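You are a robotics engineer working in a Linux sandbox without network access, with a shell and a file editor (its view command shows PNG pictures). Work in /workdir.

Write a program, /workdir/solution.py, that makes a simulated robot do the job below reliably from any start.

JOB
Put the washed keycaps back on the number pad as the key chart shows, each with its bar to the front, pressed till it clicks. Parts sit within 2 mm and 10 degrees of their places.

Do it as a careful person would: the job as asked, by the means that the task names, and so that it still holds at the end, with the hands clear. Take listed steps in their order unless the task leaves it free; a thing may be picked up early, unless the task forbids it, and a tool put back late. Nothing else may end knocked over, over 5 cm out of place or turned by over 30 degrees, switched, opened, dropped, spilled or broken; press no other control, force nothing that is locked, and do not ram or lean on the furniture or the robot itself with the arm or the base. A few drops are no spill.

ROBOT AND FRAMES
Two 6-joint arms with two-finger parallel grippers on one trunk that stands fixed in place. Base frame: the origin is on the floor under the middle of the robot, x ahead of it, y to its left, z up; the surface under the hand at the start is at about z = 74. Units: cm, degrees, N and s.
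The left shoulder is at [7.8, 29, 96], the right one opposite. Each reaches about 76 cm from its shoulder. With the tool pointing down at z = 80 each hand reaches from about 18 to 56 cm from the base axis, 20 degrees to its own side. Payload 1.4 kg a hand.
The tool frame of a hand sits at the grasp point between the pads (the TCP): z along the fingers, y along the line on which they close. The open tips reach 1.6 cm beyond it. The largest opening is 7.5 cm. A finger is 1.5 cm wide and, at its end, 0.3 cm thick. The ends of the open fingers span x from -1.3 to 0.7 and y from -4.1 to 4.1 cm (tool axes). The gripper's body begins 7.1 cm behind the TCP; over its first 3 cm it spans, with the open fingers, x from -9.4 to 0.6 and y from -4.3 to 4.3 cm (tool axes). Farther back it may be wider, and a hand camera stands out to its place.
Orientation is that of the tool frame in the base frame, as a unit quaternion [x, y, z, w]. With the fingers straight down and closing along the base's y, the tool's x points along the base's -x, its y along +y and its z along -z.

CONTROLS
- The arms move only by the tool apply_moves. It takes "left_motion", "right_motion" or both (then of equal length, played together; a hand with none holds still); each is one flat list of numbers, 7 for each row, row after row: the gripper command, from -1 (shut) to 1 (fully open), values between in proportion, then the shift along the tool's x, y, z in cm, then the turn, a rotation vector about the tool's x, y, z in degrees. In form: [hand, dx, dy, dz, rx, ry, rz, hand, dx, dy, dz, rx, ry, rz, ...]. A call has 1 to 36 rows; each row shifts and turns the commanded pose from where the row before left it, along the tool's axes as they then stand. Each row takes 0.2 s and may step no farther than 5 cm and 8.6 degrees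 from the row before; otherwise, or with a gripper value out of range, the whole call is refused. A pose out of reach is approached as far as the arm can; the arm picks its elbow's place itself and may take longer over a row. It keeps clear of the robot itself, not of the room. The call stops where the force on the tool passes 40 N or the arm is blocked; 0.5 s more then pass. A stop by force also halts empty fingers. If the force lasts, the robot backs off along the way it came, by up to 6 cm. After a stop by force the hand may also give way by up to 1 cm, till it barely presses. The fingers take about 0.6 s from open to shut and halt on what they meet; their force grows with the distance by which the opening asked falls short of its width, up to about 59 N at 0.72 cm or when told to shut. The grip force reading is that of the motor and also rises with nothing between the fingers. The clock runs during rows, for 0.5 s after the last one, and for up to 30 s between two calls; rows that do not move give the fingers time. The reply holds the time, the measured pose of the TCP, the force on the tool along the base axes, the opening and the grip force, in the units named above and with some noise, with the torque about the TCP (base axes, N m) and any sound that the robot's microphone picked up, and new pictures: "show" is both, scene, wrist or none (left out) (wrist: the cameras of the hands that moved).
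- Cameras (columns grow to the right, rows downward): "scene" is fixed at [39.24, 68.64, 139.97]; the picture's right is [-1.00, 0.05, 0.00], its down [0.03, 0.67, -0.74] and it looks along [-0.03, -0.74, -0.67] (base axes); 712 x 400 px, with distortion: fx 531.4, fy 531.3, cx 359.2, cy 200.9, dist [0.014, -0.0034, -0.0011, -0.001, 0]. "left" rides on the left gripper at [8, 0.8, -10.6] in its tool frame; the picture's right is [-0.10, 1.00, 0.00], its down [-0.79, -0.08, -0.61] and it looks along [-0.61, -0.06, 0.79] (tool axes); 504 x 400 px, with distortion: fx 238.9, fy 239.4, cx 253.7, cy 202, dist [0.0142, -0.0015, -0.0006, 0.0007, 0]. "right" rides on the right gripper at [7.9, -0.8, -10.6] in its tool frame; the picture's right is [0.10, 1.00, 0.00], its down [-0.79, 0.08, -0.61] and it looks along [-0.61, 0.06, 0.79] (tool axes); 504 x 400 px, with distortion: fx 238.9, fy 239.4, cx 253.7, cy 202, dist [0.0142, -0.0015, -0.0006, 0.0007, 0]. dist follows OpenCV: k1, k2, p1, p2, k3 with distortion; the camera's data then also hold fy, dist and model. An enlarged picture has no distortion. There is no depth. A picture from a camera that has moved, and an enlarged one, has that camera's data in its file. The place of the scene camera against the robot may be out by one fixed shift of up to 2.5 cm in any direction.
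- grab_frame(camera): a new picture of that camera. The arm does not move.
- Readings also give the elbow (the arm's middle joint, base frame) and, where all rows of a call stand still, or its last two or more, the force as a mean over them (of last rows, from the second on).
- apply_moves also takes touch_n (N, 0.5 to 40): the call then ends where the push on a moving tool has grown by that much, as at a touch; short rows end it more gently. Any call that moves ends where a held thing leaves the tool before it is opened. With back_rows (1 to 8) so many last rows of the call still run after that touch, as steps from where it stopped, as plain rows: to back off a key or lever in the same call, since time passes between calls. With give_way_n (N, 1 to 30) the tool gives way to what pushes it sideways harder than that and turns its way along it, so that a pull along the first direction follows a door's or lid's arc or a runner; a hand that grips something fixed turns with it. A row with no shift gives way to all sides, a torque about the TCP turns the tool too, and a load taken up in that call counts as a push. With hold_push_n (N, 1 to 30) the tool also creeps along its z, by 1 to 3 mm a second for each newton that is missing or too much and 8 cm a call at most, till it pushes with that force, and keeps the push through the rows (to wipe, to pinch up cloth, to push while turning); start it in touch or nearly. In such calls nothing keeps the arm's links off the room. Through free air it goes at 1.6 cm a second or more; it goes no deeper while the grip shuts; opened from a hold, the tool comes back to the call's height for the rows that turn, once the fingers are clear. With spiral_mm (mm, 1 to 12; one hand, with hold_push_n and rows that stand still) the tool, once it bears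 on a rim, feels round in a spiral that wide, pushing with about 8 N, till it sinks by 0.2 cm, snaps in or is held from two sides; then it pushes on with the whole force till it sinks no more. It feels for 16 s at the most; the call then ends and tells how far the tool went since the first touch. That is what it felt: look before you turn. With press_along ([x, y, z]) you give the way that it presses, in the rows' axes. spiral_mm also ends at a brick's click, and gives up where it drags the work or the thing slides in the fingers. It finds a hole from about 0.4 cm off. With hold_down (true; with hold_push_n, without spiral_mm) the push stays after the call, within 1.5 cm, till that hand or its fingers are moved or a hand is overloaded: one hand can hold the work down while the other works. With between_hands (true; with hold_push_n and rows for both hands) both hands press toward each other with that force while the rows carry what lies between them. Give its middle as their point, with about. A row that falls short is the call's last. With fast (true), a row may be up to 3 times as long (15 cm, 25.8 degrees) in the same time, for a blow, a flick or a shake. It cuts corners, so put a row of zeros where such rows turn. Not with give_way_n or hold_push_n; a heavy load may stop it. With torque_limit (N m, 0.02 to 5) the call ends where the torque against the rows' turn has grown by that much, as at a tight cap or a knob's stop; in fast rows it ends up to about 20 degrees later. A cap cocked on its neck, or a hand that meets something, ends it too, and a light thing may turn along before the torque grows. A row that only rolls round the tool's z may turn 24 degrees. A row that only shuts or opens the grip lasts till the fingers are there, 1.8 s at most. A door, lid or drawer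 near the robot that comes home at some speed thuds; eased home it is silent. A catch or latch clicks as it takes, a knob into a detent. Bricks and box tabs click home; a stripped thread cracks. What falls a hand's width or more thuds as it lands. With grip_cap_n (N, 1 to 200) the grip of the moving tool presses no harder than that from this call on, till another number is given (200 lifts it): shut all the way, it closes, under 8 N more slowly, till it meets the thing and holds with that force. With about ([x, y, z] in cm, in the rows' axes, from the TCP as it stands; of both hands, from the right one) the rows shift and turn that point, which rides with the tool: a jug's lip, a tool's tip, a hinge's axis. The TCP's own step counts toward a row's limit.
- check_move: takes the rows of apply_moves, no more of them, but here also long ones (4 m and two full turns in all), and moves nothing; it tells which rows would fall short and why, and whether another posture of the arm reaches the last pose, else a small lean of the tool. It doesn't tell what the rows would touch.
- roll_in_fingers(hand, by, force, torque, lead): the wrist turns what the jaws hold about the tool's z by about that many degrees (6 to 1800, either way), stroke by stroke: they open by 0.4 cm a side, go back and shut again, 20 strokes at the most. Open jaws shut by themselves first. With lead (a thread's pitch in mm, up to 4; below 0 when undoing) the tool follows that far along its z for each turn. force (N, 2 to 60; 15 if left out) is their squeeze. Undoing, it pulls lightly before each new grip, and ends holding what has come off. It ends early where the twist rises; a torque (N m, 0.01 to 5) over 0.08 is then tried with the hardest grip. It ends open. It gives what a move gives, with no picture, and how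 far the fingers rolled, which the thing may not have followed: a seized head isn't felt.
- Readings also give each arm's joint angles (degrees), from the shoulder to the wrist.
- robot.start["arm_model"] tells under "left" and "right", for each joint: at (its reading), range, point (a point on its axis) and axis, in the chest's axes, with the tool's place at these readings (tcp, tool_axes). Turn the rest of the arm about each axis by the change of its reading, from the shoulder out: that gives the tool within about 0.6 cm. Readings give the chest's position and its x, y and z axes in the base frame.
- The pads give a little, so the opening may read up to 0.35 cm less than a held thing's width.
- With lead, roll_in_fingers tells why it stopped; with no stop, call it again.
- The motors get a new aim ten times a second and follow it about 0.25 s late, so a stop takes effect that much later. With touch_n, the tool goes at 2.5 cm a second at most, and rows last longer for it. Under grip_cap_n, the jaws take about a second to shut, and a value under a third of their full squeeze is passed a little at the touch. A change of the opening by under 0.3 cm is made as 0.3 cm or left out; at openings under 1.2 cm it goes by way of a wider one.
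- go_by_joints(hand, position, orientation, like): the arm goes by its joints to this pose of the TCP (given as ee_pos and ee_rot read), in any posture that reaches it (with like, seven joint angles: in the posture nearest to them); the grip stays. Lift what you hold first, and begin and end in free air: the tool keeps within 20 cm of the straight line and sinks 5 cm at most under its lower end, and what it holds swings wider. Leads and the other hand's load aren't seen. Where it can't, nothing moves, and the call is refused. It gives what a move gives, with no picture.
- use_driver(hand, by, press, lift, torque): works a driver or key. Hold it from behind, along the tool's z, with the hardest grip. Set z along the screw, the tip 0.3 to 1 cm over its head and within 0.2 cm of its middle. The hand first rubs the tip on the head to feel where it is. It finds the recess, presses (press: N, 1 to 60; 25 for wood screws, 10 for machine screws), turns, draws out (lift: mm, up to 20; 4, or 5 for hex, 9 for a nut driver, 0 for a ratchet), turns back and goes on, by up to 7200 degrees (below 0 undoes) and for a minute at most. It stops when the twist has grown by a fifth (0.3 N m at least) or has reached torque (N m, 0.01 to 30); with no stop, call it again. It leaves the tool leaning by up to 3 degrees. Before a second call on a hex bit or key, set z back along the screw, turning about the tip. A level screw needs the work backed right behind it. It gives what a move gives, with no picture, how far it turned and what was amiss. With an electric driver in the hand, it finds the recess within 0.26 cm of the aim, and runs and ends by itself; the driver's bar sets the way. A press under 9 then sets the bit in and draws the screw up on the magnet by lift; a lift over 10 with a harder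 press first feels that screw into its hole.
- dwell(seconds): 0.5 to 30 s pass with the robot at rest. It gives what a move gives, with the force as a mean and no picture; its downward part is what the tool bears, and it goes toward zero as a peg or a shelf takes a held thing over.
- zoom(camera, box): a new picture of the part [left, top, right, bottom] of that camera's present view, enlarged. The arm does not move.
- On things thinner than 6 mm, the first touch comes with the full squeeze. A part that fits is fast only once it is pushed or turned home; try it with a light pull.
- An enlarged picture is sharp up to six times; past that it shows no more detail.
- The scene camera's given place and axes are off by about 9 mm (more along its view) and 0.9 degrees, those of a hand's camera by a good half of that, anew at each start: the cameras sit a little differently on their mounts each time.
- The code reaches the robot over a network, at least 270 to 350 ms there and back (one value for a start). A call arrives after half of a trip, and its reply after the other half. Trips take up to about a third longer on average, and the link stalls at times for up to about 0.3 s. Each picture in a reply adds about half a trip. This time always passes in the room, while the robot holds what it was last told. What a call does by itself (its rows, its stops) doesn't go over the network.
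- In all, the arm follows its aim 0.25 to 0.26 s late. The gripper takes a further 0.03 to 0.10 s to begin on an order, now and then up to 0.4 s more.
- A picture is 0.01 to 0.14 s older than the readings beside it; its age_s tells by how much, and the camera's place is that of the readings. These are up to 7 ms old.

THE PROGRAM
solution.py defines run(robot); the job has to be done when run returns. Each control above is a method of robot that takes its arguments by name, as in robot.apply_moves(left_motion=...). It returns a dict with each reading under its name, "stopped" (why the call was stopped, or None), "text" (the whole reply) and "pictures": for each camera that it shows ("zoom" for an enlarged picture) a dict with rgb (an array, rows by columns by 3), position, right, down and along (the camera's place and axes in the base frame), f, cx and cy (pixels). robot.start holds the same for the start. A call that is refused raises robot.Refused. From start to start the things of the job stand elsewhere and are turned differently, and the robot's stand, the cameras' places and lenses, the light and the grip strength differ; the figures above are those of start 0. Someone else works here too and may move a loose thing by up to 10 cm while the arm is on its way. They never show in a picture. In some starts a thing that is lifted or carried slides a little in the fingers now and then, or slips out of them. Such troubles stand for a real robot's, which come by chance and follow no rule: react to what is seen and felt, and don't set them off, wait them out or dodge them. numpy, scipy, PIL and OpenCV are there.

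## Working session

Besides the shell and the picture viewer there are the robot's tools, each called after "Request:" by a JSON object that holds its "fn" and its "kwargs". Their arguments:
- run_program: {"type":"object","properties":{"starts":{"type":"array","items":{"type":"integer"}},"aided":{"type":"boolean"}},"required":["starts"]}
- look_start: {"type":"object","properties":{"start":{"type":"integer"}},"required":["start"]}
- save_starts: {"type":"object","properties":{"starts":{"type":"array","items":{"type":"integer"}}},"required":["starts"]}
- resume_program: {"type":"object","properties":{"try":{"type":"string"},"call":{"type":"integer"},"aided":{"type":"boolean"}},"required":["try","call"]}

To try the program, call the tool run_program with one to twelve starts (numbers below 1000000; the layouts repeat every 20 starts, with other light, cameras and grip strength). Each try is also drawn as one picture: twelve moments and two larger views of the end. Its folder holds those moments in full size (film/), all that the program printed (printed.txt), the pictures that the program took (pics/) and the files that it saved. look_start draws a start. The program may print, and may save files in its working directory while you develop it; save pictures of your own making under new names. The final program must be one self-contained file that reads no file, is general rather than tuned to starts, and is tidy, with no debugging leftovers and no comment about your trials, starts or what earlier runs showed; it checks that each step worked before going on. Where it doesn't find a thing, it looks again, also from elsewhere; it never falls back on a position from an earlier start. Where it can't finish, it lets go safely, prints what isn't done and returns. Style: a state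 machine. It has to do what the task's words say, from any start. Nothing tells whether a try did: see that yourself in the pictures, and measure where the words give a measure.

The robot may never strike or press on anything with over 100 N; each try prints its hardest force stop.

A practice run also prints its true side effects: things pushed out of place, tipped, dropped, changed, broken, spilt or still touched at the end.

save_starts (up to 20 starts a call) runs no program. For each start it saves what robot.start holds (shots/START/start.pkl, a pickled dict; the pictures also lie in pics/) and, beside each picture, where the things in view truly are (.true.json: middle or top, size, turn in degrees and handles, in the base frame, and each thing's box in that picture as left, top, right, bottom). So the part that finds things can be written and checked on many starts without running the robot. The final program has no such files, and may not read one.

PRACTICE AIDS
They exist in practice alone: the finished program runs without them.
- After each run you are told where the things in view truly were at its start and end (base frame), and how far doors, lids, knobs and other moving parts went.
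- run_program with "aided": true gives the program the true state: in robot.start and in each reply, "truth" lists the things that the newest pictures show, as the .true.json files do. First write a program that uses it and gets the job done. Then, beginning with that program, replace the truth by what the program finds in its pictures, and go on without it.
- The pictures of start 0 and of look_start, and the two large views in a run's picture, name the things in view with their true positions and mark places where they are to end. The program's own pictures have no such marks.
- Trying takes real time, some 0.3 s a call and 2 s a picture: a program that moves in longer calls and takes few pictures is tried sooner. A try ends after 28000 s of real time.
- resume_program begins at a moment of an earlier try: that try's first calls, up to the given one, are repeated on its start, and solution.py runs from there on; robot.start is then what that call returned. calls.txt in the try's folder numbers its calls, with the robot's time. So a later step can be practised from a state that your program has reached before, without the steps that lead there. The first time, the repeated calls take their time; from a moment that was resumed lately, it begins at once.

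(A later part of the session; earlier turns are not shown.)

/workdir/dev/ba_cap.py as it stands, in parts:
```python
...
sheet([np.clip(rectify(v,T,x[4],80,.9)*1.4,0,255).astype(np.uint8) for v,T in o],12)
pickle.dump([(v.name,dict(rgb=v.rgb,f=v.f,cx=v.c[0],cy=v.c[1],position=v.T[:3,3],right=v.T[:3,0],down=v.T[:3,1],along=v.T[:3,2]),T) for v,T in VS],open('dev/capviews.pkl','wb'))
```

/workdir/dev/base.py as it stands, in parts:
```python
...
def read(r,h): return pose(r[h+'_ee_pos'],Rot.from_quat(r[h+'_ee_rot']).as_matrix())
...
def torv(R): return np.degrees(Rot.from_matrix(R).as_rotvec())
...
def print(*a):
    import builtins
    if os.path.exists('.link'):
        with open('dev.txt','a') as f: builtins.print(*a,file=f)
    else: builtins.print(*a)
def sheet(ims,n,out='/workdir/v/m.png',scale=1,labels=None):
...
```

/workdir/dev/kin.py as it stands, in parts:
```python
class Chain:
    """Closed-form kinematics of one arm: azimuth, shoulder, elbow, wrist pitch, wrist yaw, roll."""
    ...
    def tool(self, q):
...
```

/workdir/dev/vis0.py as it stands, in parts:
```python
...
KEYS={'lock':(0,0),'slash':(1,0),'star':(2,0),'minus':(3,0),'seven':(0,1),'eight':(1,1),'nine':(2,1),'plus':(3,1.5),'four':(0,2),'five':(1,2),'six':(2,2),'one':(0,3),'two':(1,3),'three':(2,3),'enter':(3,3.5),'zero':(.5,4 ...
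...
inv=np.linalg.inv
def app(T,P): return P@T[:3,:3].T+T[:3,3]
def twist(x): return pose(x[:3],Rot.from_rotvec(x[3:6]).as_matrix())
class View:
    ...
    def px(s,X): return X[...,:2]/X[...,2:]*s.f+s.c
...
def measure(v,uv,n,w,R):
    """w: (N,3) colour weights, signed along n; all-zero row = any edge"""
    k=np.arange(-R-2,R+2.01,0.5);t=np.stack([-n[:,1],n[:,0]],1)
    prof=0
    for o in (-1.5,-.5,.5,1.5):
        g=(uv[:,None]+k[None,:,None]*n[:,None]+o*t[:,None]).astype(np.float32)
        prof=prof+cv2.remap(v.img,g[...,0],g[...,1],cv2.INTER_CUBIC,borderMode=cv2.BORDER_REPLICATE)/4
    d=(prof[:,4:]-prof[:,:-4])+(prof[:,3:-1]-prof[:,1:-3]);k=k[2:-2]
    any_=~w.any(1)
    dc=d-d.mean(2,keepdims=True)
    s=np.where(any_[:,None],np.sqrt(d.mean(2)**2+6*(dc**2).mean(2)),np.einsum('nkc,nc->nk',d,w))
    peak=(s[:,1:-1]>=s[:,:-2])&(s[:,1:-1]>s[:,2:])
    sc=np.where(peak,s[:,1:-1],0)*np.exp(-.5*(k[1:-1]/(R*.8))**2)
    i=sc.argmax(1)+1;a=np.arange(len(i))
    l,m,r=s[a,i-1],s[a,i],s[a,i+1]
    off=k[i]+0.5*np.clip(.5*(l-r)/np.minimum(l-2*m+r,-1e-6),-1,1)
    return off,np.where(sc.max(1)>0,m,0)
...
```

View /workdir/v/m.png

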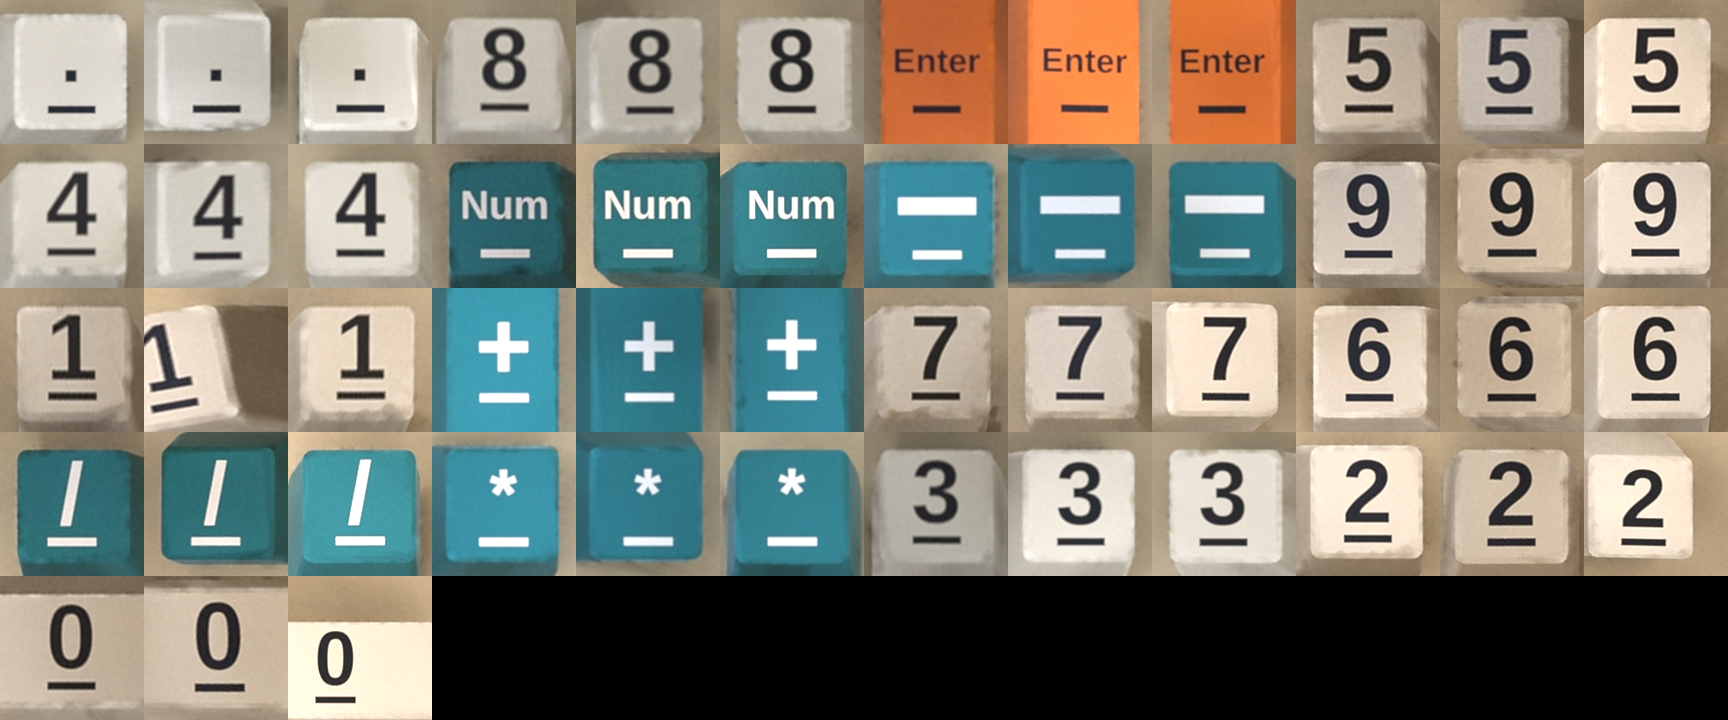

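```bash
cd /workdir; cat > dev/legends.py <<'E'
exec(open('/workdir/dev/vis0.py').read())
VS=pickle.load(open('dev/capviews.pkl','rb'));S=250;HALF=.66;N=int(2*HALF*S);k=0.9/0.912
def rectify(v,T,h):
    a=((np.arange(N)+.5)/S-HALF)/k;X,Y=np.meshgrid(a,-a);uv=v.px(app(T,np.stack([X,Y,X*0+h],-1))).astype(np.float32)
    return cv2.remap(v.img,uv[...,0],uv[...,1],cv2.INTER_CUBIC)
L={};ims=[]
for name in KEYS:
    G=[]
    for i,(n,p,T) in enumerate(VS):
        if n!=name or i in (40,42,43):continue
        r=rectify(View(p),T,1.108);g=r[...,0]
        g=g/np.median(g);g=g-1 if name in('lock','slash','star','minus','plus') else 1-g
        g=np.clip(g/np.percentile(g,98),0,1).astype(np.float32);g[g<.25]=0.25;G.append(g)
    M=np.mean(G,0)
    for it in range(2):
        Ws=[cv2.findTransformECC(M,g,np.eye(2,3,dtype=np.float32),cv2.MOTION_AFFINE,(3,50,1e-6),None,5)[1] for g in G]
        M=np.mean([cv2.warpAffine(g,W,(N,N),flags=cv2.INTER_LINEAR|cv2.WARP_INVERSE_MAP,borderMode=cv2.BORDER_REPLICATE) for g,W in zip(G,Ws)],0)
    cs,_=cv2.findContours((cv2.resize(M,None,fx=4,fy=4,interpolation=cv2.INTER_CUBIC)>.5).astype(np.uint8),cv2.RETR_LIST,cv2.CHAIN_APPROX_NONE)
    P=[]
    for c in cs:
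        if cv2.contourArea(c)<2500:continue
        c=cv2.approxPolyDP(c,6,True)[:,0];P.append(np.c_[(c[:,0]+.5)/S/4-HALF,HALF-(c[:,1]+.5)/S/4])
    P.sort(key=lambda p:p[:,1].mean());b=P[0]
    print(name,len(P),sum(map(len,P)),'bar',b.min(0),b.max(0),(b.min(0)+b.max(0))/2,b.max(0)-b.min(0))
    c=(b.min(0)+b.max(0))/2
    L[name]=[p-c+[0,-.465] for p in P[1:]]
pickle.dump(L,open('dev/legends.pkl','wb'))
E
python3 dev/legends.py
cat > /tmp/t.py <<'E'
exec(open('dev/vis0.py').read())
st=pickle.load(open('shots/13/start.pkl','rb'));c=Chain(st,'left')
log=pickle.load(open('runs/003_start13/log.pkl','rb'))
def jac(c,q):
    T=c.tool(q);J=[]
    for e in np.eye(6):
        U=c.tool(q+1e-3*e);J.append(np.r_[(U[:3,3]-T[:3,3])/100,np.radians(torv(U[:3,:3]@T[:3,:3].T))]/np.radians(1e-3))
    return np.array(J).T
E=[];Tq=[]
for e in log:
    if e['kind']=='step':
        q=np.array(e['r']['left_joint angles'])[[0,1,3,4,5,6]]*c.signs+c.zero
        E.append(np.radians(q-e['qc']));Tq.append(jac(c,q).T@np.r_[e['r']['left_force'],e['r']['left_torque']])
E=np.array(E);Tq=np.array(Tq)
for j in range(6):
    p=np.polyfit(E[:,j],Tq[:,j],1);print(j,p,np.std(Tq[:,j]-np.polyval(p,E[:,j])).round(3),np.abs(Tq[:,j]).max().round(2))
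F=[e for e in log if e['kind']=='finger']
ims=[]
for e in F:
    v=View(e['z']);g=v.img.sum(2);m=g<(np.median(g[:80])+np.percentile(g,3))/2
    print(e['r']['left_opening'],v.f,v.c,(inv(read(e['r'],'left'))@v.T)[:3].round(3).tolist() if e is F[0] else '')
    ims.append(np.clip(v.img*2.2,0,255).astype(np.uint8))
sheet([cv2.resize(i[90:240,150:310],None,fx=3,fy=3,interpolation=cv2.INTER_CUBIC) for i in ims[:4]],4)
E
python3 /tmp/t.py
```

```text
lock 4 76 bar [-0.302 -0.517] [ 0.308 -0.409] [ 0.003 -0.463] [0.61  0.107]
slash 2 17 bar [-0.304 -0.515] [ 0.304 -0.406] [ 0.    -0.461] [0.608 0.108]
star 2 36 bar [-0.306 -0.519] [ 0.308 -0.408] [ 0.001 -0.464] [0.614 0.111]
minus 2 20 bar [-0.296 -0.525] [ 0.318 -0.413] [ 0.011 -0.469] [0.613 0.111]
seven 2 25 bar [-0.286 -0.493] [ 0.301 -0.403] [ 0.008 -0.448] [0.587 0.09 ]
eight 4 76 bar [-0.28  -0.501] [ 0.302 -0.417] [ 0.011 -0.459] [0.582 0.083]
nine 3 64 bar [-0.294 -0.505] [ 0.295 -0.415] [ 0.001 -0.46 ] [0.589 0.089]
plus 2 39 bar [-0.298 -0.513] [ 0.312 -0.4  ] [ 0.007 -0.457] [0.61  0.112]
four 3 36 bar [-0.282 -0.505] [ 0.3  -0.42] [ 0.009 -0.463] [0.582 0.085]
five 2 50 bar [-0.301 -0.505] [ 0.289 -0.414] [-0.006 -0.46 ] [0.59  0.091]
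six 3 63 bar [-0.293 -0.507] [ 0.298 -0.416] [ 0.003 -0.462] [0.591 0.09 ]
one 2 31 bar [-0.286 -0.487] [ 0.305 -0.4  ] [ 0.01  -0.444] [0.591 0.087]
two 2 45 bar [-0.298 -0.497] [ 0.289 -0.406] [-0.004 -0.452] [0.587 0.091]
three 2 59 bar [-0.285 -0.503] [ 0.294 -0.421] [ 0.005 -0.462] [0.579 0.082]
enter 7 111 bar [-0.286 -0.503] [ 0.298 -0.414] [ 0.006 -0.459] [0.584 0.089]
zero 3 48 bar [-0.281 -0.527] [ 0.326 -0.432] [ 0.022 -0.48 ] [0.606 0.094]
dot 2 14 bar [-0.287 -0.499] [ 0.295 -0.415] [ 0.004 -0.457] [0.582 0.084]
0 [ 9.669 -0.038] 0.231 0.6
1 [-15.027   0.188] 0.431 1.23
2 [65.498  0.263] 0.575 1.89
3 [-57.415   0.281] 0.481 1.27
4 [ 4.114 -0.008] 0.081 0.23
5 [0.054 0.001] 0.041 0.14
7.5 1413.1 [633.8 212.2] [[-0.098, -0.788, -0.608, 7.881], [0.995, -0.078, -0.059, 0.719], [-0.001, -0.611, 0.792, -10.449]]
7.5 1414.9 [-145.3  277.4] 
3.8 1414.9 [445.4 230.1] 
3.8 1413.1 [ 55.3 259.5] 
1.9 1413.1 [250.2 241.8] 
0.0 1414.9 [256.  247.8] 
```

View /workdir/v/m.png

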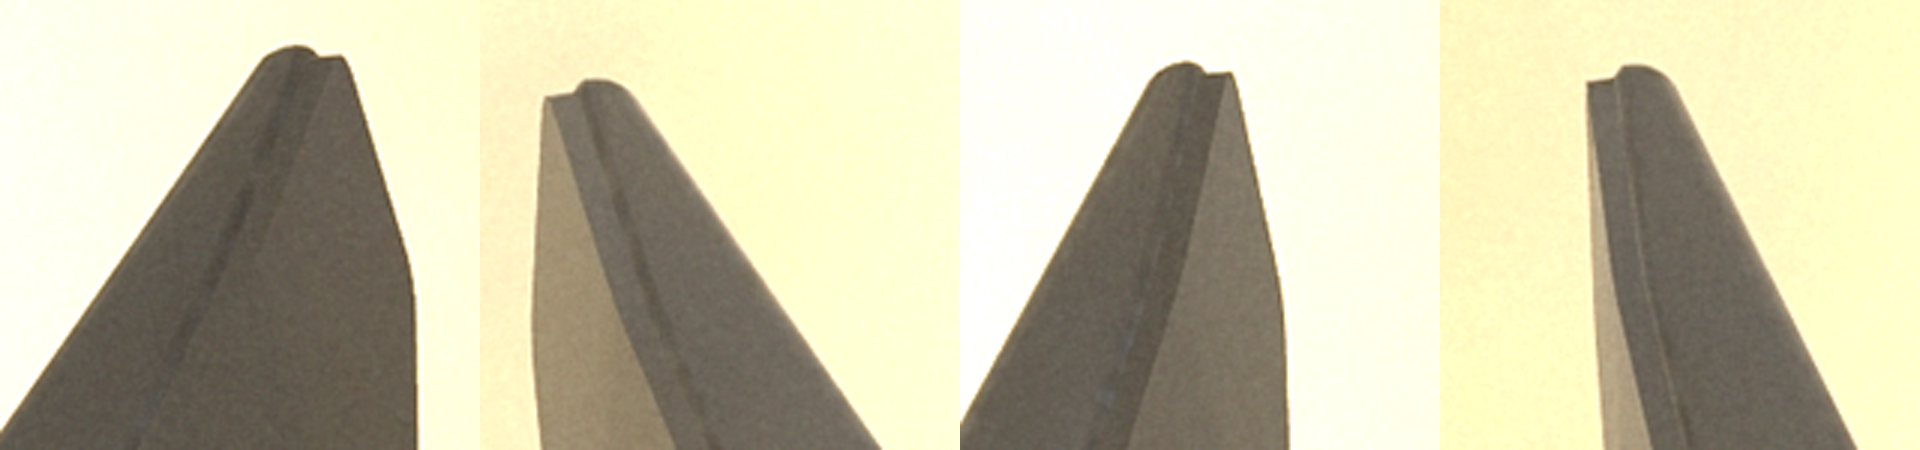

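```bash
cd /workdir; cat > /tmp/t.py <<'E'
exec(open('dev/vis0.py').read())
log=pickle.load(open('runs/003_start13/log.pkl','rb'))
F=[e for e in log if e['kind']=='finger']
VV=[View(e['z']) for e in F];M=inv(read(F[0]['r'],'left'))@VV[0].T
c3=lambda k,x,y:((x-480*k+.5)/3-.5+150,(y+.5)/3-.5+90)
pts={'padnear':[c3(0,343,55),c3(1,545,96),c3(2,1231,72),c3(3,1587,81)],
'padfar':[c3(0,412,275),c3(1,532,320),c3(2,1283,310),None],
'top':[c3(0,297,45),c3(1,598,79),c3(2,1186,62),c3(3,1635,65)],
'outer':[c3(0,262,62),c3(1,630,92),c3(2,1155,78),c3(3,1671,80)],
'kink':[(130,265),(808-504,266),(1139-1008,270),(1817-1512,268)]}
op=[7.5,7.5,3.78,3.78];sd=[-1,1,-1,1]
def res(x):
    C=twist(np.r_[0,x[0],0,x[1],0,x[2]])@M;r=[]
    for k,(n,L) in enumerate(pts.items()):
        p=x[3+3*k:6+3*k]
        for v,u,o,s in zip(VV,L,op,sd):
            if u is not None:r+=list(v.px(app(inv(C),np.array([p[0],s*(o/2+p[1]),p[2]])))-u)
    return np.r_[r,x[1]*50,x[2]*50]
s=least_squares(res,np.r_[0,0,0,np.tile([.5,0,1.5],5)]);print(s.x[:3],s.x[3:].reshape(-1,3),np.abs(s.fun).max())
E
python3 /tmp/t.py
```

```text
[ 0.427  0.005 -0.008] [[-0.358  0.018  2.621]
 [-1.437  0.032  2.698]
 [-0.338  0.199  2.678]
 [-0.361  0.314  2.611]
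 [-0.449  0.808  0.07 ]] 4.975809650771794
```

```bash
cd /workdir; mkdir -p src; cat > src/10_geometry.py <<'E'


# ---------------------------------------------------------------- geometry

inv, norm = np.linalg.inv, np.linalg.norm
UP = np.array([0.0, 0.0, 1.0])


def turn(degrees):
    return Rotation.from_rotvec(np.radians(degrees)).as_matrix()


def turn_of(R):
    return np.degrees(Rotation.from_matrix(R).as_rotvec())


def pose(position=(0, 0, 0), R=np.eye(3)):
    T = np.eye(4)
    T[:3, :3], T[:3, 3] = R, position
    return T


def flat_pose(x, y, z, yaw):
    return pose([x, y, z], turn([0, 0, yaw]))


def yaw_of(T):
    return np.degrees(np.arctan2(T[1, 0] - T[0, 1], T[0, 0] + T[1, 1]))


def lean_of(T):
    return np.degrees(np.arccos(np.clip(T[2, 2], -1, 1)))


def wrap(degrees):
    return (degrees + 180) % 360 - 180


def twist(x):
    return pose(x[:3], turn(x[3:6]))


def twist_of(T):
    return np.r_[T[:3, 3], turn_of(T[:3, :3])]


def apply(T, points):
    return np.asarray(points) @ T[:3, :3].T + T[:3, 3]


def shifted(T, step):
    return pose(T[:3, 3] + step, T[:3, :3])


def pointing(yaw, tilt):
    """Tool axes with the fingers down, leaning away from the camera by tilt, the whole turned by yaw."""
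    return turn([0, 0, yaw]) @ turn([0, -tilt, 0]) @ np.diag([-1.0, 1.0, -1.0])


class Chain:
    """Closed-form kinematics of one arm: azimuth, shoulder, elbow, wrist pitch, wrist yaw, roll."""

    JOINTS = [0, 1, 3, 4, 5, 6]

    def __init__(self, start, hand):
        model = start['arm_model'][hand]
        origin, axes = np.array(start['chest position']), np.array(start['chest axes']).T
        point = np.array(model['point'])[self.JOINTS] @ axes.T + origin
        axis = np.array(model['axis'])[self.JOINTS] @ axes.T
        tool = pose(axes @ model['tcp'] + origin,
                    Rotation.from_matrix(axes @ np.array(model['tool_axes']).T).as_matrix())
        wrist = point[5] + axis[5] * ((point[4] - point[5]) @ axis[5])
        ahead = np.cross(axis[1], UP)
        side_view = np.array([[(p - point[0]) @ ahead, p[2]] for p in (*point[1:4], wrist)])
        self.base, self.shoulder = point[0][:2], side_view[0]
        self.links = norm(np.diff(side_view, axis=0), axis=1)
        self.wrist = apply(inv(tool), wrist)
        self.signs = np.sign([axis[0][2], 1, 1, 1, axis[4] @ np.cross(tool[:3, 2], axis[1]), axis[5] @ tool[:3, 2]])
        self.zero = self.angles(tool) - self.signs * np.array(model['at'])[self.JOINTS]
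        self.limits = np.sort(np.array(model['range'])[self.JOINTS] * self.signs[:, None] + self.zero[:, None])

    def angles(self, T):
        """Joint angles for one or many tool poses; NaN where the arm is too short."""
        R = T[..., :3, :3]
        w = T[..., :3, 3] + R @ self.wrist
        dx, dy = w[..., 0] - self.base[0], w[..., 1] - self.base[1]
        azimuth = np.arctan2(dy, dx)
        c, s = np.cos(azimuth)[..., None], np.sin(azimuth)[..., None]
        ahead, across = R[..., 0, :] * c + R[..., 1, :] * s, R[..., 1, :] * c - R[..., 0, :] * s
        yaw = np.arcsin(np.clip(across[..., 2], -1, 1))
        pitch = np.arctan2(ahead[..., 2], R[..., 2, 2]) % (2 * np.pi)
        roll = np.arctan2(across[..., 0], across[..., 1])
        upper, fore, hand = self.links
        r = np.hypot(dx, dy) - self.shoulder[0] - hand * np.sin(pitch)
        h = w[..., 2] - self.shoulder[1] - hand * np.cos(pitch)
        bend = (r * r + h * h - upper ** 2 - fore ** 2) / (2 * upper * fore)
        elbow = np.arccos(np.where(np.abs(bend) <= 1, bend, np.nan))
        shoulder = np.arctan2(r, h) - np.arctan2(fore * np.sin(elbow), upper + fore * np.cos(elbow))
        return np.degrees(np.stack([azimuth, shoulder, elbow, pitch - shoulder - elbow, yaw, roll], -1))

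    def tool(self, q):
        lean = np.cumsum(q[1:4])
        r = self.shoulder[0] + np.sin(np.radians(lean)) @ self.links
        h = self.shoulder[1] + np.cos(np.radians(lean)) @ self.links
        R = Rotation.from_euler('ZYX', [q[0], lean[2], -q[4]], degrees=True).as_matrix() @ turn([0, 0, q[5]])
        azimuth = np.radians(q[0])
        wrist = np.array([self.base[0] + r * np.cos(azimuth), self.base[1] + r * np.sin(azimuth), h])
        return pose(wrist - R @ self.wrist, R)

    def jacobian(self, q, point=(0, 0, 0)):
        """Shift of a point of the tool (cm) and turn (degrees) in base axes, for each degree of each joint."""
        T = self.tool(q)
        moved = [self.tool(q + 0.01 * e) for e in np.eye(6)]
        return np.array([np.r_[apply(U, point) - apply(T, point), turn_of(U[:3, :3] @ T[:3, :3].T)]
                         for U in moved]).T / 0.01
E
cat > src/20_shapes.py <<'E'


# ---------------------------------------------------------------- what the things look like

# The key chart: column and row (from the back) of each cap's middle.
CHART = {'lock': (0, 0), 'slash': (1, 0), 'star': (2, 0), 'minus': (3, 0),
         'seven': (0, 1), 'eight': (1, 1), 'nine': (2, 1), 'plus': (3, 1.5),
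         'four': (0, 2), 'five': (1, 2), 'six': (2, 2),
         'one': (0, 3), 'two': (1, 3), 'three': (2, 3), 'enter': (3, 3.5),
         'zero': (0.5, 4), 'dot': (2, 4)}
TEAL = ('lock', 'slash', 'star', 'minus', 'plus')
PITCH = 1.905
SPOT = {key: np.array([(c - 1.5) * PITCH, (2 - r) * PITCH, 0]) for key, (c, r) in CHART.items()}
EXTRA = {key: np.array([c % 1, r % 1]) * PITCH for key, (c, r) in CHART.items()}
CAP_FOOT, CAP_TOP, CAP_HEIGHT = 0.9, 0.676, 1.094
PAD_HALF, PLATE_HALF = np.array([4.673, 5.625]), np.array([3.903, 4.854])
PLATE_Z, SLIDER_Z, STEM_Z, SEAT_Z = 1.255, 1.85, 2.21, 1.5
TIP_Z = 1.6

ANY, BRIGHT, DARK, RED = range(4)
CHANNEL = np.array([[0, 0, 0], [0.5, 0.3, 0.2], [-0.5, -0.3, -0.2], [1, 0, 0]])


def rectangle(half, z):
    return np.c_[np.array([[1, 1], [-1, 1], [-1, -1], [1, -1]]) * half, np.full(4, z)]


def rounded(half, radius, z):
    arc = np.radians(np.arange(4)[:, None] * 90 + np.arange(4) * 30).ravel()
    return np.repeat(rectangle(np.subtract(half, radius), z), 4, 0) + radius * np.c_[np.cos(arc), np.sin(arc), 0 * arc]


def edge_marks(line, kind, step, closed=True):
    """Marks along an outline that has its inside on the left: rows of point, direction and kind."""
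    line = np.vstack([line, line[:1]]) if closed else np.asarray(line)
    sides = np.diff(line, axis=0)
    ends = np.r_[0, np.cumsum(norm(sides, axis=1))]
    count = max(2, int(ends[-1] / step))
    at = (np.arange(count) + 0.5) * ends[-1] / count
    i = np.searchsorted(ends, at) - 1
    along = sides[i] / norm(sides[i], axis=1)[:, None]
    return np.c_[line[i] + along * (at - ends[i])[:, None], along, np.full(count, kind)]


def moved_marks(T, marks):
    return np.c_[apply(T, marks[:, :3]), marks[:, 3:6] @ T[:3, :3].T, marks[:, 6]]


def frustum(half0, z0, half1, z1):
    """A tapered box as six bounding planes."""
    half0, half1 = np.broadcast_to(half0, 2), np.broadcast_to(half1, 2)
    sx, sy = (half0 - half1) / (z1 - z0)
    return np.array([[1, 0, sx, -half0[0] - sx * z0], [-1, 0, sx, -half0[0] - sx * z0],
                     [0, 1, sy, -half0[1] - sy * z0], [0, -1, sy, -half0[1] - sy * z0],
                     [0, 0, 1, -z1], [0, 0, -1, z0]])


def finger_bodies(opening, margin=0.06):
    """The fingers in the tool frame, as sets of bounding planes."""
    bodies = []
    for side in (1, -1):
        for thick, flare in ((0.31, 0.2), (-0.3, 0.44)):
            bodies.append([[0, -side, 0, opening / 2 - margin],
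                           [0, side, flare, -opening / 2 - thick - flare * TIP_Z - margin],
                           [1, 0, 0, -0.6 - margin], [-1, 0, 0.9, -0.54 - 0.9 * TIP_Z - margin],
                           [0, 0, 1, -TIP_Z - margin], [0, 0, -1, -9]])
    return np.array(bodies)


def finger_marks(opening):
    """The outlines of both fingertips as the hand's camera sees them, in the tool frame."""
    parts = [[(-0.4, 0, 1.55), (0.45, 0, 1.55)], [(0.53, 0.04, 1.55), (0.53, 0.08, 1.55)],
             [(0.56, 0.15, 1.59), (0.56, 0.24, 1.59)], [(0.54, 0.33, 1.45), (0.54, 0.72, -0.6)]]
    marks = []
    for side in (1, -1):
        for part in parts:
            line = (np.array(part) + [0, opening / 2, 0]) * [1, side, 1]
            marks.append(edge_marks(line[::-side], DARK, 0.03 if abs(part[0][1] - 0.1) < 0.08 else 0.1, False))
    return np.vstack(marks)


def legend(key):
    """The outlines of a cap's print, bar included, in cm from the middle of its top."""
    outlines = [np.array(part.split(), float).reshape(-1, 2) / 200 for part in LEGENDS[key].split('|')]
    return outlines + [rectangle([0.3, 0.05], 0)[:, :2] - [0, 0.46]]


@lru_cache(None)
def legend_marks(key):
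    kind = BRIGHT if key in TEAL else DARK
    return np.vstack([edge_marks(np.c_[line, np.full(len(line), CAP_HEIGHT)], kind, 0.05) for line in legend(key)])


@lru_cache(None)
def cap_corners(key):
    foot, top = CAP_FOOT + EXTRA[key], CAP_TOP + EXTRA[key]
    return np.vstack([rounded(foot, 0.03, 0), rounded(top, 0.07, CAP_HEIGHT - 0.015),
                      rounded(top - 0.06, 0.02, CAP_HEIGHT)])


def cap_body(key, margin=0.06):
    return frustum(CAP_FOOT + EXTRA[key] + margin, -margin, CAP_TOP + EXTRA[key] + margin, CAP_HEIGHT + margin)


PAD_CORNERS = np.vstack([rounded(PAD_HALF, 0.19, 0), rounded(PAD_HALF, 0.19, 1.09), rounded(PAD_HALF - 0.136, 0.05, 1.226)])
PLATE_MARKS = edge_marks(rectangle(PLATE_HALF, PLATE_Z), DARK, 0.15)
CROSS = np.vstack([np.array([[0.206, 0.071, STEM_Z], [0.071, 0.071, STEM_Z], [0.071, 0.206, STEM_Z]])
                   @ turn([0, 0, -90 * k]) for k in range(4)])
SWITCH_MARKS = np.vstack([edge_marks(rectangle([0.349, 0.269], SLIDER_Z), RED, 0.1), edge_marks(CROSS, RED, 0.137),
                          edge_marks(rectangle(0.522, SLIDER_Z - 0.01), BRIGHT, 0.26)])
SWITCH_BODIES = np.array([frustum(0.76, PLATE_Z - 0.1, 0.58, SLIDER_Z - 0.03), frustum(0.25, SLIDER_Z - 0.1, 0.25, STEM_Z - 0.01)])
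E
cat > dev/mklegends.py <<'E'
import pickle,numpy as np,textwrap,cv2
L=pickle.load(open('/workdir/dev/legends.pkl','rb'))
out="\n\n# Outlines of the printed symbols (ink on the left), as x y pairs in steps of 0.05 mm.\nLEGENDS = {\n"
for k,P in L.items():
    P=[p+[0,.005] for p in P]
    parts=[]
    for p in P:
        area=cv2.contourArea(p.astype(np.float32),True)
        hole=any(q is not p and cv2.pointPolygonTest(q.astype(np.float32),tuple(map(float,p[0])),False)>0 for q in P)
        if (area>0)==hole:p=p[::-1]
        p=cv2.approxPolyDP((p*200).astype(np.float32),1.3,True)[:,0]
        parts.append(' '.join(str(int(round(a))) for a in p.ravel()))
    lines=textwrap.wrap(' | '.join(parts),100)
    out+=f"    '{k}': "+("\n"+' '*(8+len(k))).join(f"'{l}{' ' if i<len(lines)-1 else ''}'" for i,l in enumerate(lines))+",\n"
open('/workdir/src/25_legends.py','w').write(out+"}\n")
E
python3 dev/mklegends.py; wc src/25_legends.py
cat > src/30_vision.py <<'E'


# ---------------------------------------------------------------- pictures

class Picture:
    """An undistorted picture. Poses handed to its methods lead into the camera's frame."""

    def __init__(self, shot):
        self.f, self.centre = shot['f'], np.array([shot['cx'], shot['cy']])
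        self.matrix = np.array([[self.f, 0, shot['cx']], [0, self.f, shot['cy']], [0, 0, 1]])
        rgb = np.ascontiguousarray(shot['rgb'])
        if shot.get('dist') is not None:
            lens = self.matrix.copy()
            lens[1, 1] = shot.get('fy', self.f)
            rgb = cv2.undistort(rgb, lens, np.array(shot['dist'], float), None, self.matrix)
        self.rgb = rgb.astype(np.float32)
        self.size = np.array(rgb.shape[1::-1])
        axes = np.array([shot['right'], shot['down'], shot['along']]).T
        self.place = pose(shot['position'], Rotation.from_matrix(axes).as_matrix())

    def pixels(self, points):
        return points[..., :2] / np.maximum(points[..., 2:], 0.1) * self.f + self.centre

    def inside(self, uv, border=0):
        return np.all((uv >= border) & (uv <= self.size - 1 - border), -1)

    def on_plane(self, T, uv, z):
        """Where the pixels' rays meet the plane at height z of the frame T."""
        back = inv(T)
        rays = np.concatenate([(uv - self.centre) / self.f, np.ones(uv.shape[:-1] + (1,))], -1) @ back[:3, :3].T
        return back[:3, 3] + rays * (z - back[2, 3]) / np.minimum(rays[..., 2:], -1e-3)

    def colours(self, uv, image=None):
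        uv = uv.astype(np.float32)
        return cv2.remap(self.rgb if image is None else image, uv[..., 0], uv[..., 1], cv2.INTER_CUBIC,
                         borderMode=cv2.BORDER_REPLICATE)

    def outline(self, T, corners, step):
        """Marks along the silhouette of a convex thing."""
        uv = self.pixels(apply(T, corners)).astype(np.float32)
        return edge_marks(corners[cv2.convexHull(uv, clockwise=True, returnPoints=False)[:, 0]], ANY, step)

    def normals(self, T, marks):
        """The marks' pixels, and the directions in the picture that lead to their inner sides."""
        uv = self.pixels(apply(T, marks[:, :3]))
        along = self.pixels(apply(T, marks[:, :3] + 0.01 * marks[:, 3:6])) - uv
        return uv, along[:, ::-1] * [1, -1] / np.maximum(norm(along, axis=1), 1e-9)[:, None]

    def visible(self, T, marks, bodies):
        """The marks that lie in the picture and behind none of the bodies (given in the marks' frame)."""
        marks = marks[self.inside(self.pixels(apply(T, marks[:, :3])), 4)]
        if not len(bodies) or not len(marks):
            return marks
        planes = np.asarray(bodies, np.float32)
        here = planes[..., :3] @ marks[:, :3].T.astype(np.float32) + planes[..., 3:]
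        change = (planes[..., :3] @ inv(T)[:3, 3] + planes[..., 3]).astype(np.float32)[..., None] - here
        cross = -here / np.where(change == 0, 1e-9, change)
        enters, leaves = np.where(change < 0, cross, 0).max(1), np.where(change >= 0, cross, 1).min(1)
        return marks[~(np.maximum(enters, 0) + 1e-4 < np.minimum(leaves, 1)).any(0)]

    def edges(self, uv, normals, kinds, reach):
        """Offset along each normal to the best edge of its kind, and that edge's strength."""
        at = np.arange(-reach - 2, reach + 2.01, 0.5)
        line = uv[:, None] + at[:, None] * normals[:, None]
        profile = sum(self.colours(line + (k * normals[:, ::-1] * [1, -1])[:, None]) for k in (-1, 0, 1)) / 3
        slope = profile[:, 4:] - profile[:, :-4] + profile[:, 3:-1] - profile[:, 1:-3]
        s, at = contrast(slope, kinds), at[2:-2]
        peak = (s[:, 1:-1] >= s[:, :-2]) & (s[:, 1:-1] > s[:, 2:])
        rating = np.where(peak, s[:, 1:-1], 0) * np.exp(-0.5 * (at[1:-1] / (0.8 * reach)) ** 2)
        best, rows = rating.argmax(1) + 1, np.arange(len(uv))
        before, top, after = (s[rows, best + k] for k in (-1, 0, 1))
        fine = np.clip(0.5 * (before - after) / np.minimum(before - 2 * top + after, -1e-6), -1, 1)
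        return at[best] + 0.5 * fine, np.where(rating.max(1) > 0, top, 0)

    def slide(self, T, marks, reach):
        """The pose T shifted across the view by up to reach cm to where the marks suit the picture best."""
        if len(marks) < 10:
            return T
        depth = apply(T, marks[:, :3])[:, 2].mean()
        step = max(1, int(round(0.035 * self.f / depth)))
        smooth = cv2.GaussianBlur(np.log(self.rgb + 20), (0, 0), 0.6 * step + 0.3)
        gx, gy = (cv2.Sobel(smooth, -1, *d, scale=step / 4) for d in ((1, 0), (0, 1)))
        marks = marks[np.linspace(0, len(marks) - 1, min(len(marks), 260)).astype(int)]
        uv, normals = self.normals(T, marks)
        count = int(reach * self.f / depth / step) + 1
        span = np.arange(-count, count + 1) * step
        score = np.zeros((len(span), len(span)))
        for (u, v), n, kind in zip(np.round(uv).astype(int), normals.astype(np.float32), marks[:, 6].astype(int)):
            window = np.ix_(np.clip(v + span, 0, self.size[1] - 1), np.clip(u + span, 0, self.size[0] - 1))
            slope = (gx[window] * n[0] + gy[window] * n[1]).reshape(1, -1, 3)
            score += np.clip(contrast(slope, np.array([kind])), -0.25, 0.25).reshape(score.shape) * (0.5 if kind == ANY else 1)
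        row, column = np.unravel_index(score.argmax(), score.shape)
        return shifted(T, np.array([span[column], span[row], 0]) * depth / self.f)

    def fit(self, T, marks_at, prior, spread, reach=0.15):
        """Refine a pose on the picture's edges. Gives the pose, the share of marks met and the covariance."""
        weight = np.diag(1.0 / np.square(spread))
        share, hessian, marks = 0.0, weight, None
        for k, part in enumerate((1, 0.8, 0.6, 0.4, 0.25, 0, 0, 0)):
            if k in (0, 4):
                marks = marks_at(T)
            if len(marks) < 10:
                return T, 0.0, inv(weight)
            uv, normals = self.normals(T, marks)
            X, kinds = apply(T, marks[:, :3]), marks[:, 6].astype(int)
            pixels = max(2.0, np.ceil(part * reach * self.f / X[:, 2].mean()))
            miss, strength = self.edges(uv, normals, kinds, pixels)
            pull = np.c_[normals, -(normals * X[:, :2]).sum(1) / X[:, 2]] * self.f / X[:, 2:] @ T[:3, :3]
            J = np.c_[pull, np.radians(np.cross(marks[:, :3], pull)), np.array([0, -1, 1, -1])[kinds]]
            sure = np.clip((strength - 4) / 16, 0, 1)
            step = np.zeros(7)
            for _ in range(3):
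                w = sure / (1 + np.square((miss - J @ step) / max(0.6, pixels / 4))) ** 2 / 0.5 ** 2
                hessian = J.T @ (J * w[:, None]) + np.pad(weight, (0, 1)) + np.diag([0] * 6 + [20])
                step = np.linalg.solve(hessian, J.T @ (w * miss) + np.r_[weight @ twist_of(inv(T) @ prior), 0])
            T = T @ twist(step)
            met = (np.abs(miss - J @ step) < 1.0) & (strength > 6)
            share = met[kinds != ANY].mean() if np.sum(kinds != ANY) >= 10 else met.mean()
        return T, share, inv(hessian)[:6, :6]


def contrast(slope, kinds):
    """Edge strength from colour slopes (marks by steps by 3): signed by kind, or of any sign and hue."""
    grey = slope.mean(2)
    either = np.sqrt(grey ** 2 + 6 * np.square(slope - grey[..., None]).mean(2))
    return np.where((kinds == ANY)[:, None], either, np.einsum('nkc,nc->nk', slope, CHANNEL[kinds]))


def fit_cap(picture, key, guess, others, spread, search):
    """Fit a cap near a guess. others: bodies in the camera's frame that may hide parts of it."""
    def marks_at(T):
        marks = np.vstack([legend_marks(key), picture.outline(T, cap_corners(key), 0.06)])
        return picture.visible(T, marks, others @ T)
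    start = picture.slide(guess, marks_at(guess), search) if search else guess
    return picture.fit(start, marks_at, guess, spread)


def fit_pad(picture, guess, seated, others, spread, search):
    """Fit the pad near a guess. seated: the caps on it, with their poses in its frame."""
    bare = [pose(SPOT[key]) for key in CHART if key not in seated]
    own = np.array([body @ inv(T) for T in bare for body in SWITCH_BODIES]
                   + [cap_body(key) @ inv(T) for key, T in seated.items()])
    tops = np.array([cap_body(key, -0.01) @ inv(T) for key, T in seated.items()]).reshape(-1, 6, 4)
    fixed = np.vstack([PLATE_MARKS] + [moved_marks(T, SWITCH_MARKS) for T in bare])
    prints = np.vstack([np.zeros((0, 7))] + [moved_marks(T, legend_marks(key)[::2]) for key, T in seated.items()])

    def marks_at(T):
        low = np.vstack([fixed, picture.outline(T, PAD_CORNERS, 0.2)])
        return np.vstack([picture.visible(T, low, np.vstack([own, others @ T])),
                          picture.visible(T, prints, np.vstack([tops, others @ T]))])
    start = picture.slide(guess, marks_at(guess), search) if search else guess
    return picture.fit(start, marks_at, guess, spread)
E
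cat > src/00_head.py <<'E'
"""Put the keycaps back on the number pad. Units: cm, degrees, N; poses are 4 x 4 matrices."""
from functools import lru_cache

import cv2
import numpy as np
from scipy.spatial.transform import Rotation
E
cat > dev/tools.py <<'E'


import pickle, os, glob, builtins, time
np.set_printoptions(precision=2,suppress=True,linewidth=200)
def log(*a):
    if os.path.exists('.link'):
        with open('dev.txt','a') as f: builtins.print(*a,file=f)
    else: builtins.print(*a)
def sheet(ims,n,out='/workdir/v/m.png',scale=1,labels=None):
    H=max(i.shape[0] for i in ims);W=max(i.shape[1] for i in ims);T=[]
    for k,i in enumerate(ims):
        t=np.zeros((H,W,3),np.uint8);t[:i.shape[0],:i.shape[1]]=np.clip(i if i.ndim==3 else i[...,None],0,255)
        t=cv2.resize(t,None,fx=scale,fy=scale,interpolation=cv2.INTER_AREA)
        if labels is not None: cv2.putText(t,str(labels[k]),(2,12),0,0.45,(255,255,0),1)
        T.append(t)
    while len(T)%n:T.append(T[0]*0)
    cv2.imwrite(out,np.vstack([np.hstack(T[i:i+n]) for i in range(0,len(T),n)])[...,::-1])
def draw(v,T,P,col=(0,255,0),im=None,s=1):
    if im is None: im=cv2.resize(np.clip(v.rgb*1.3,0,255).astype(np.uint8),None,fx=s,fy=s,interpolation=cv2.INTER_CUBIC)
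    for u in (v.pixels(apply(T,P[:,:3]))+.5)*s-.5:
        if np.abs(u).max()<5000: cv2.circle(im,tuple(np.round(u*16).astype(int)),8,col,-1,cv2.LINE_AA,4)
    return im
def read(r,h): return pose(r[h+'_ee_pos'],Rotation.from_quat(r[h+'_ee_rot']).as_matrix())
E
cat > dev/lib.py <<'E'
import glob as _g
for _f in sorted(_g.glob('/workdir/src/[0-9]*.py'))+['/workdir/dev/tools.py']: exec(compile(open(_f).read(),_f,'exec'))
E
cat > /tmp/t.py <<'E'
exec(open('dev/lib.py').read())
# finger fit on start pictures
ims=[];X=[]
for s in range(20):
  st=pickle.load(open(f'shots/{s}/start.pkl','rb'))
  for h in ('left','right'):
    p=Picture(st['pictures'][h]);M=inv(read(st,h))@p.place;mk=finger_marks(st[h+'_opening'])
    best=None
    for dz in (-1,0,1):
        g=shifted(inv(M),[0,0,dz]);T=p.slide(g,mk,1.2);T,sh,cov=p.fit(T,lambda T:mk,inv(M),[1,1,1,.5,.5,.5])
        if best is None or sh>best[1]:best=(T,sh)
    T,sh=best;X.append(np.r_[T[:3,3]-inv(M)[:3,3],twist_of(M@T)[3:],sh])
    if s<2: ims.append(draw(p,T,mk,s=3)[400:750,450:1100])
X=np.array(X);print(X.mean(0),X.std(0));print(X[:,2]);print(X[:,6]);print(X[26])
VS=pickle.load(open('dev/capviews.pkl','rb'));t=time.time();R=[]
for i,(n,d,T0) in enumerate(VS):
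    p=Picture(d);g=T0@twist([.3,-.2,.3,1,1,4]);T,sh,cov=fit_cap(p,n,g,np.zeros((0,6,4)),[1,1,1,2,2,10],.6)
    R.append(np.r_[twist_of(inv(T0)@T),sh,np.sqrt(np.diag(cov))])
    if i in(4,31):ims.append(draw(p,T,np.vstack([legend_marks(n),p.outline(T,cap_corners(n),.06)]),s=2)[200:550,250:900])
print((time.time()-t)/len(VS));R=np.array(R);print(np.median(R,0),np.percentile(abs(R-np.median(R,0)),90,axis=0));print(R[:,6])
sheet(ims,3,scale=.8)
E
python3 /tmp/t.py
```

```text
  56 1351 5042 src/25_legends.py
[ 0.01  0.08 -0.15 -0.06  0.28  0.11  0.91] [0.29 0.3  0.74 0.31 0.16 0.29 0.11]
[-0.34  0.44 -0.19 -0.76 -1.01 -0.41 -0.91  0.03 -0.32  0.51 -0.07 -1.3  -1.14 -0.26 -1.39  0.14  0.48  1.02 -0.77 -1.22 -0.46  0.62 -0.52  0.06  0.68 -0.71  1.05  0.15  0.39  1.2  -0.4   0.57 -1.38
 -0.33  0.46  0.98  0.41 -0.53 -1.46  0.64]
[0.89 0.82 0.85 1.   0.91 0.8  0.7  0.79 0.91 1.   0.92 1.   1.   1.   0.77 0.97 1.   0.8  1.   0.94 1.   1.   1.   1.   0.73 1.   0.73 0.79 0.88 0.73 0.79 1.   1.   0.67 1.   1.   0.97 1.   1.
 1.  ]
[-0.46  0.16  1.05 -0.57  0.37  0.01  0.73]
0.04739988083932914
[ 0.   -0.08  0.22  0.04  0.19  0.02  1.    0.    0.    0.01  0.13  0.15  0.11] [0.15 0.11 0.1  1.34 2.03 0.42 0.02 0.01 0.01 0.01 0.06 0.07 0.07]
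[1.   1.   1.   0.98 1.   1.   1.   0.98 1.   1.   0.92 1.   1.   1.   1.   0.98 1.   1.   1.   0.98 0.99 1.   0.97 0.98 1.   0.94 1.   1.   1.   1.   1.   1.   1.   1.   0.91 1.   1.   1.   1.
 1.   1.   1.   1.   0.82 1.   1.   1.   1.   1.   1.   1.  ]
```

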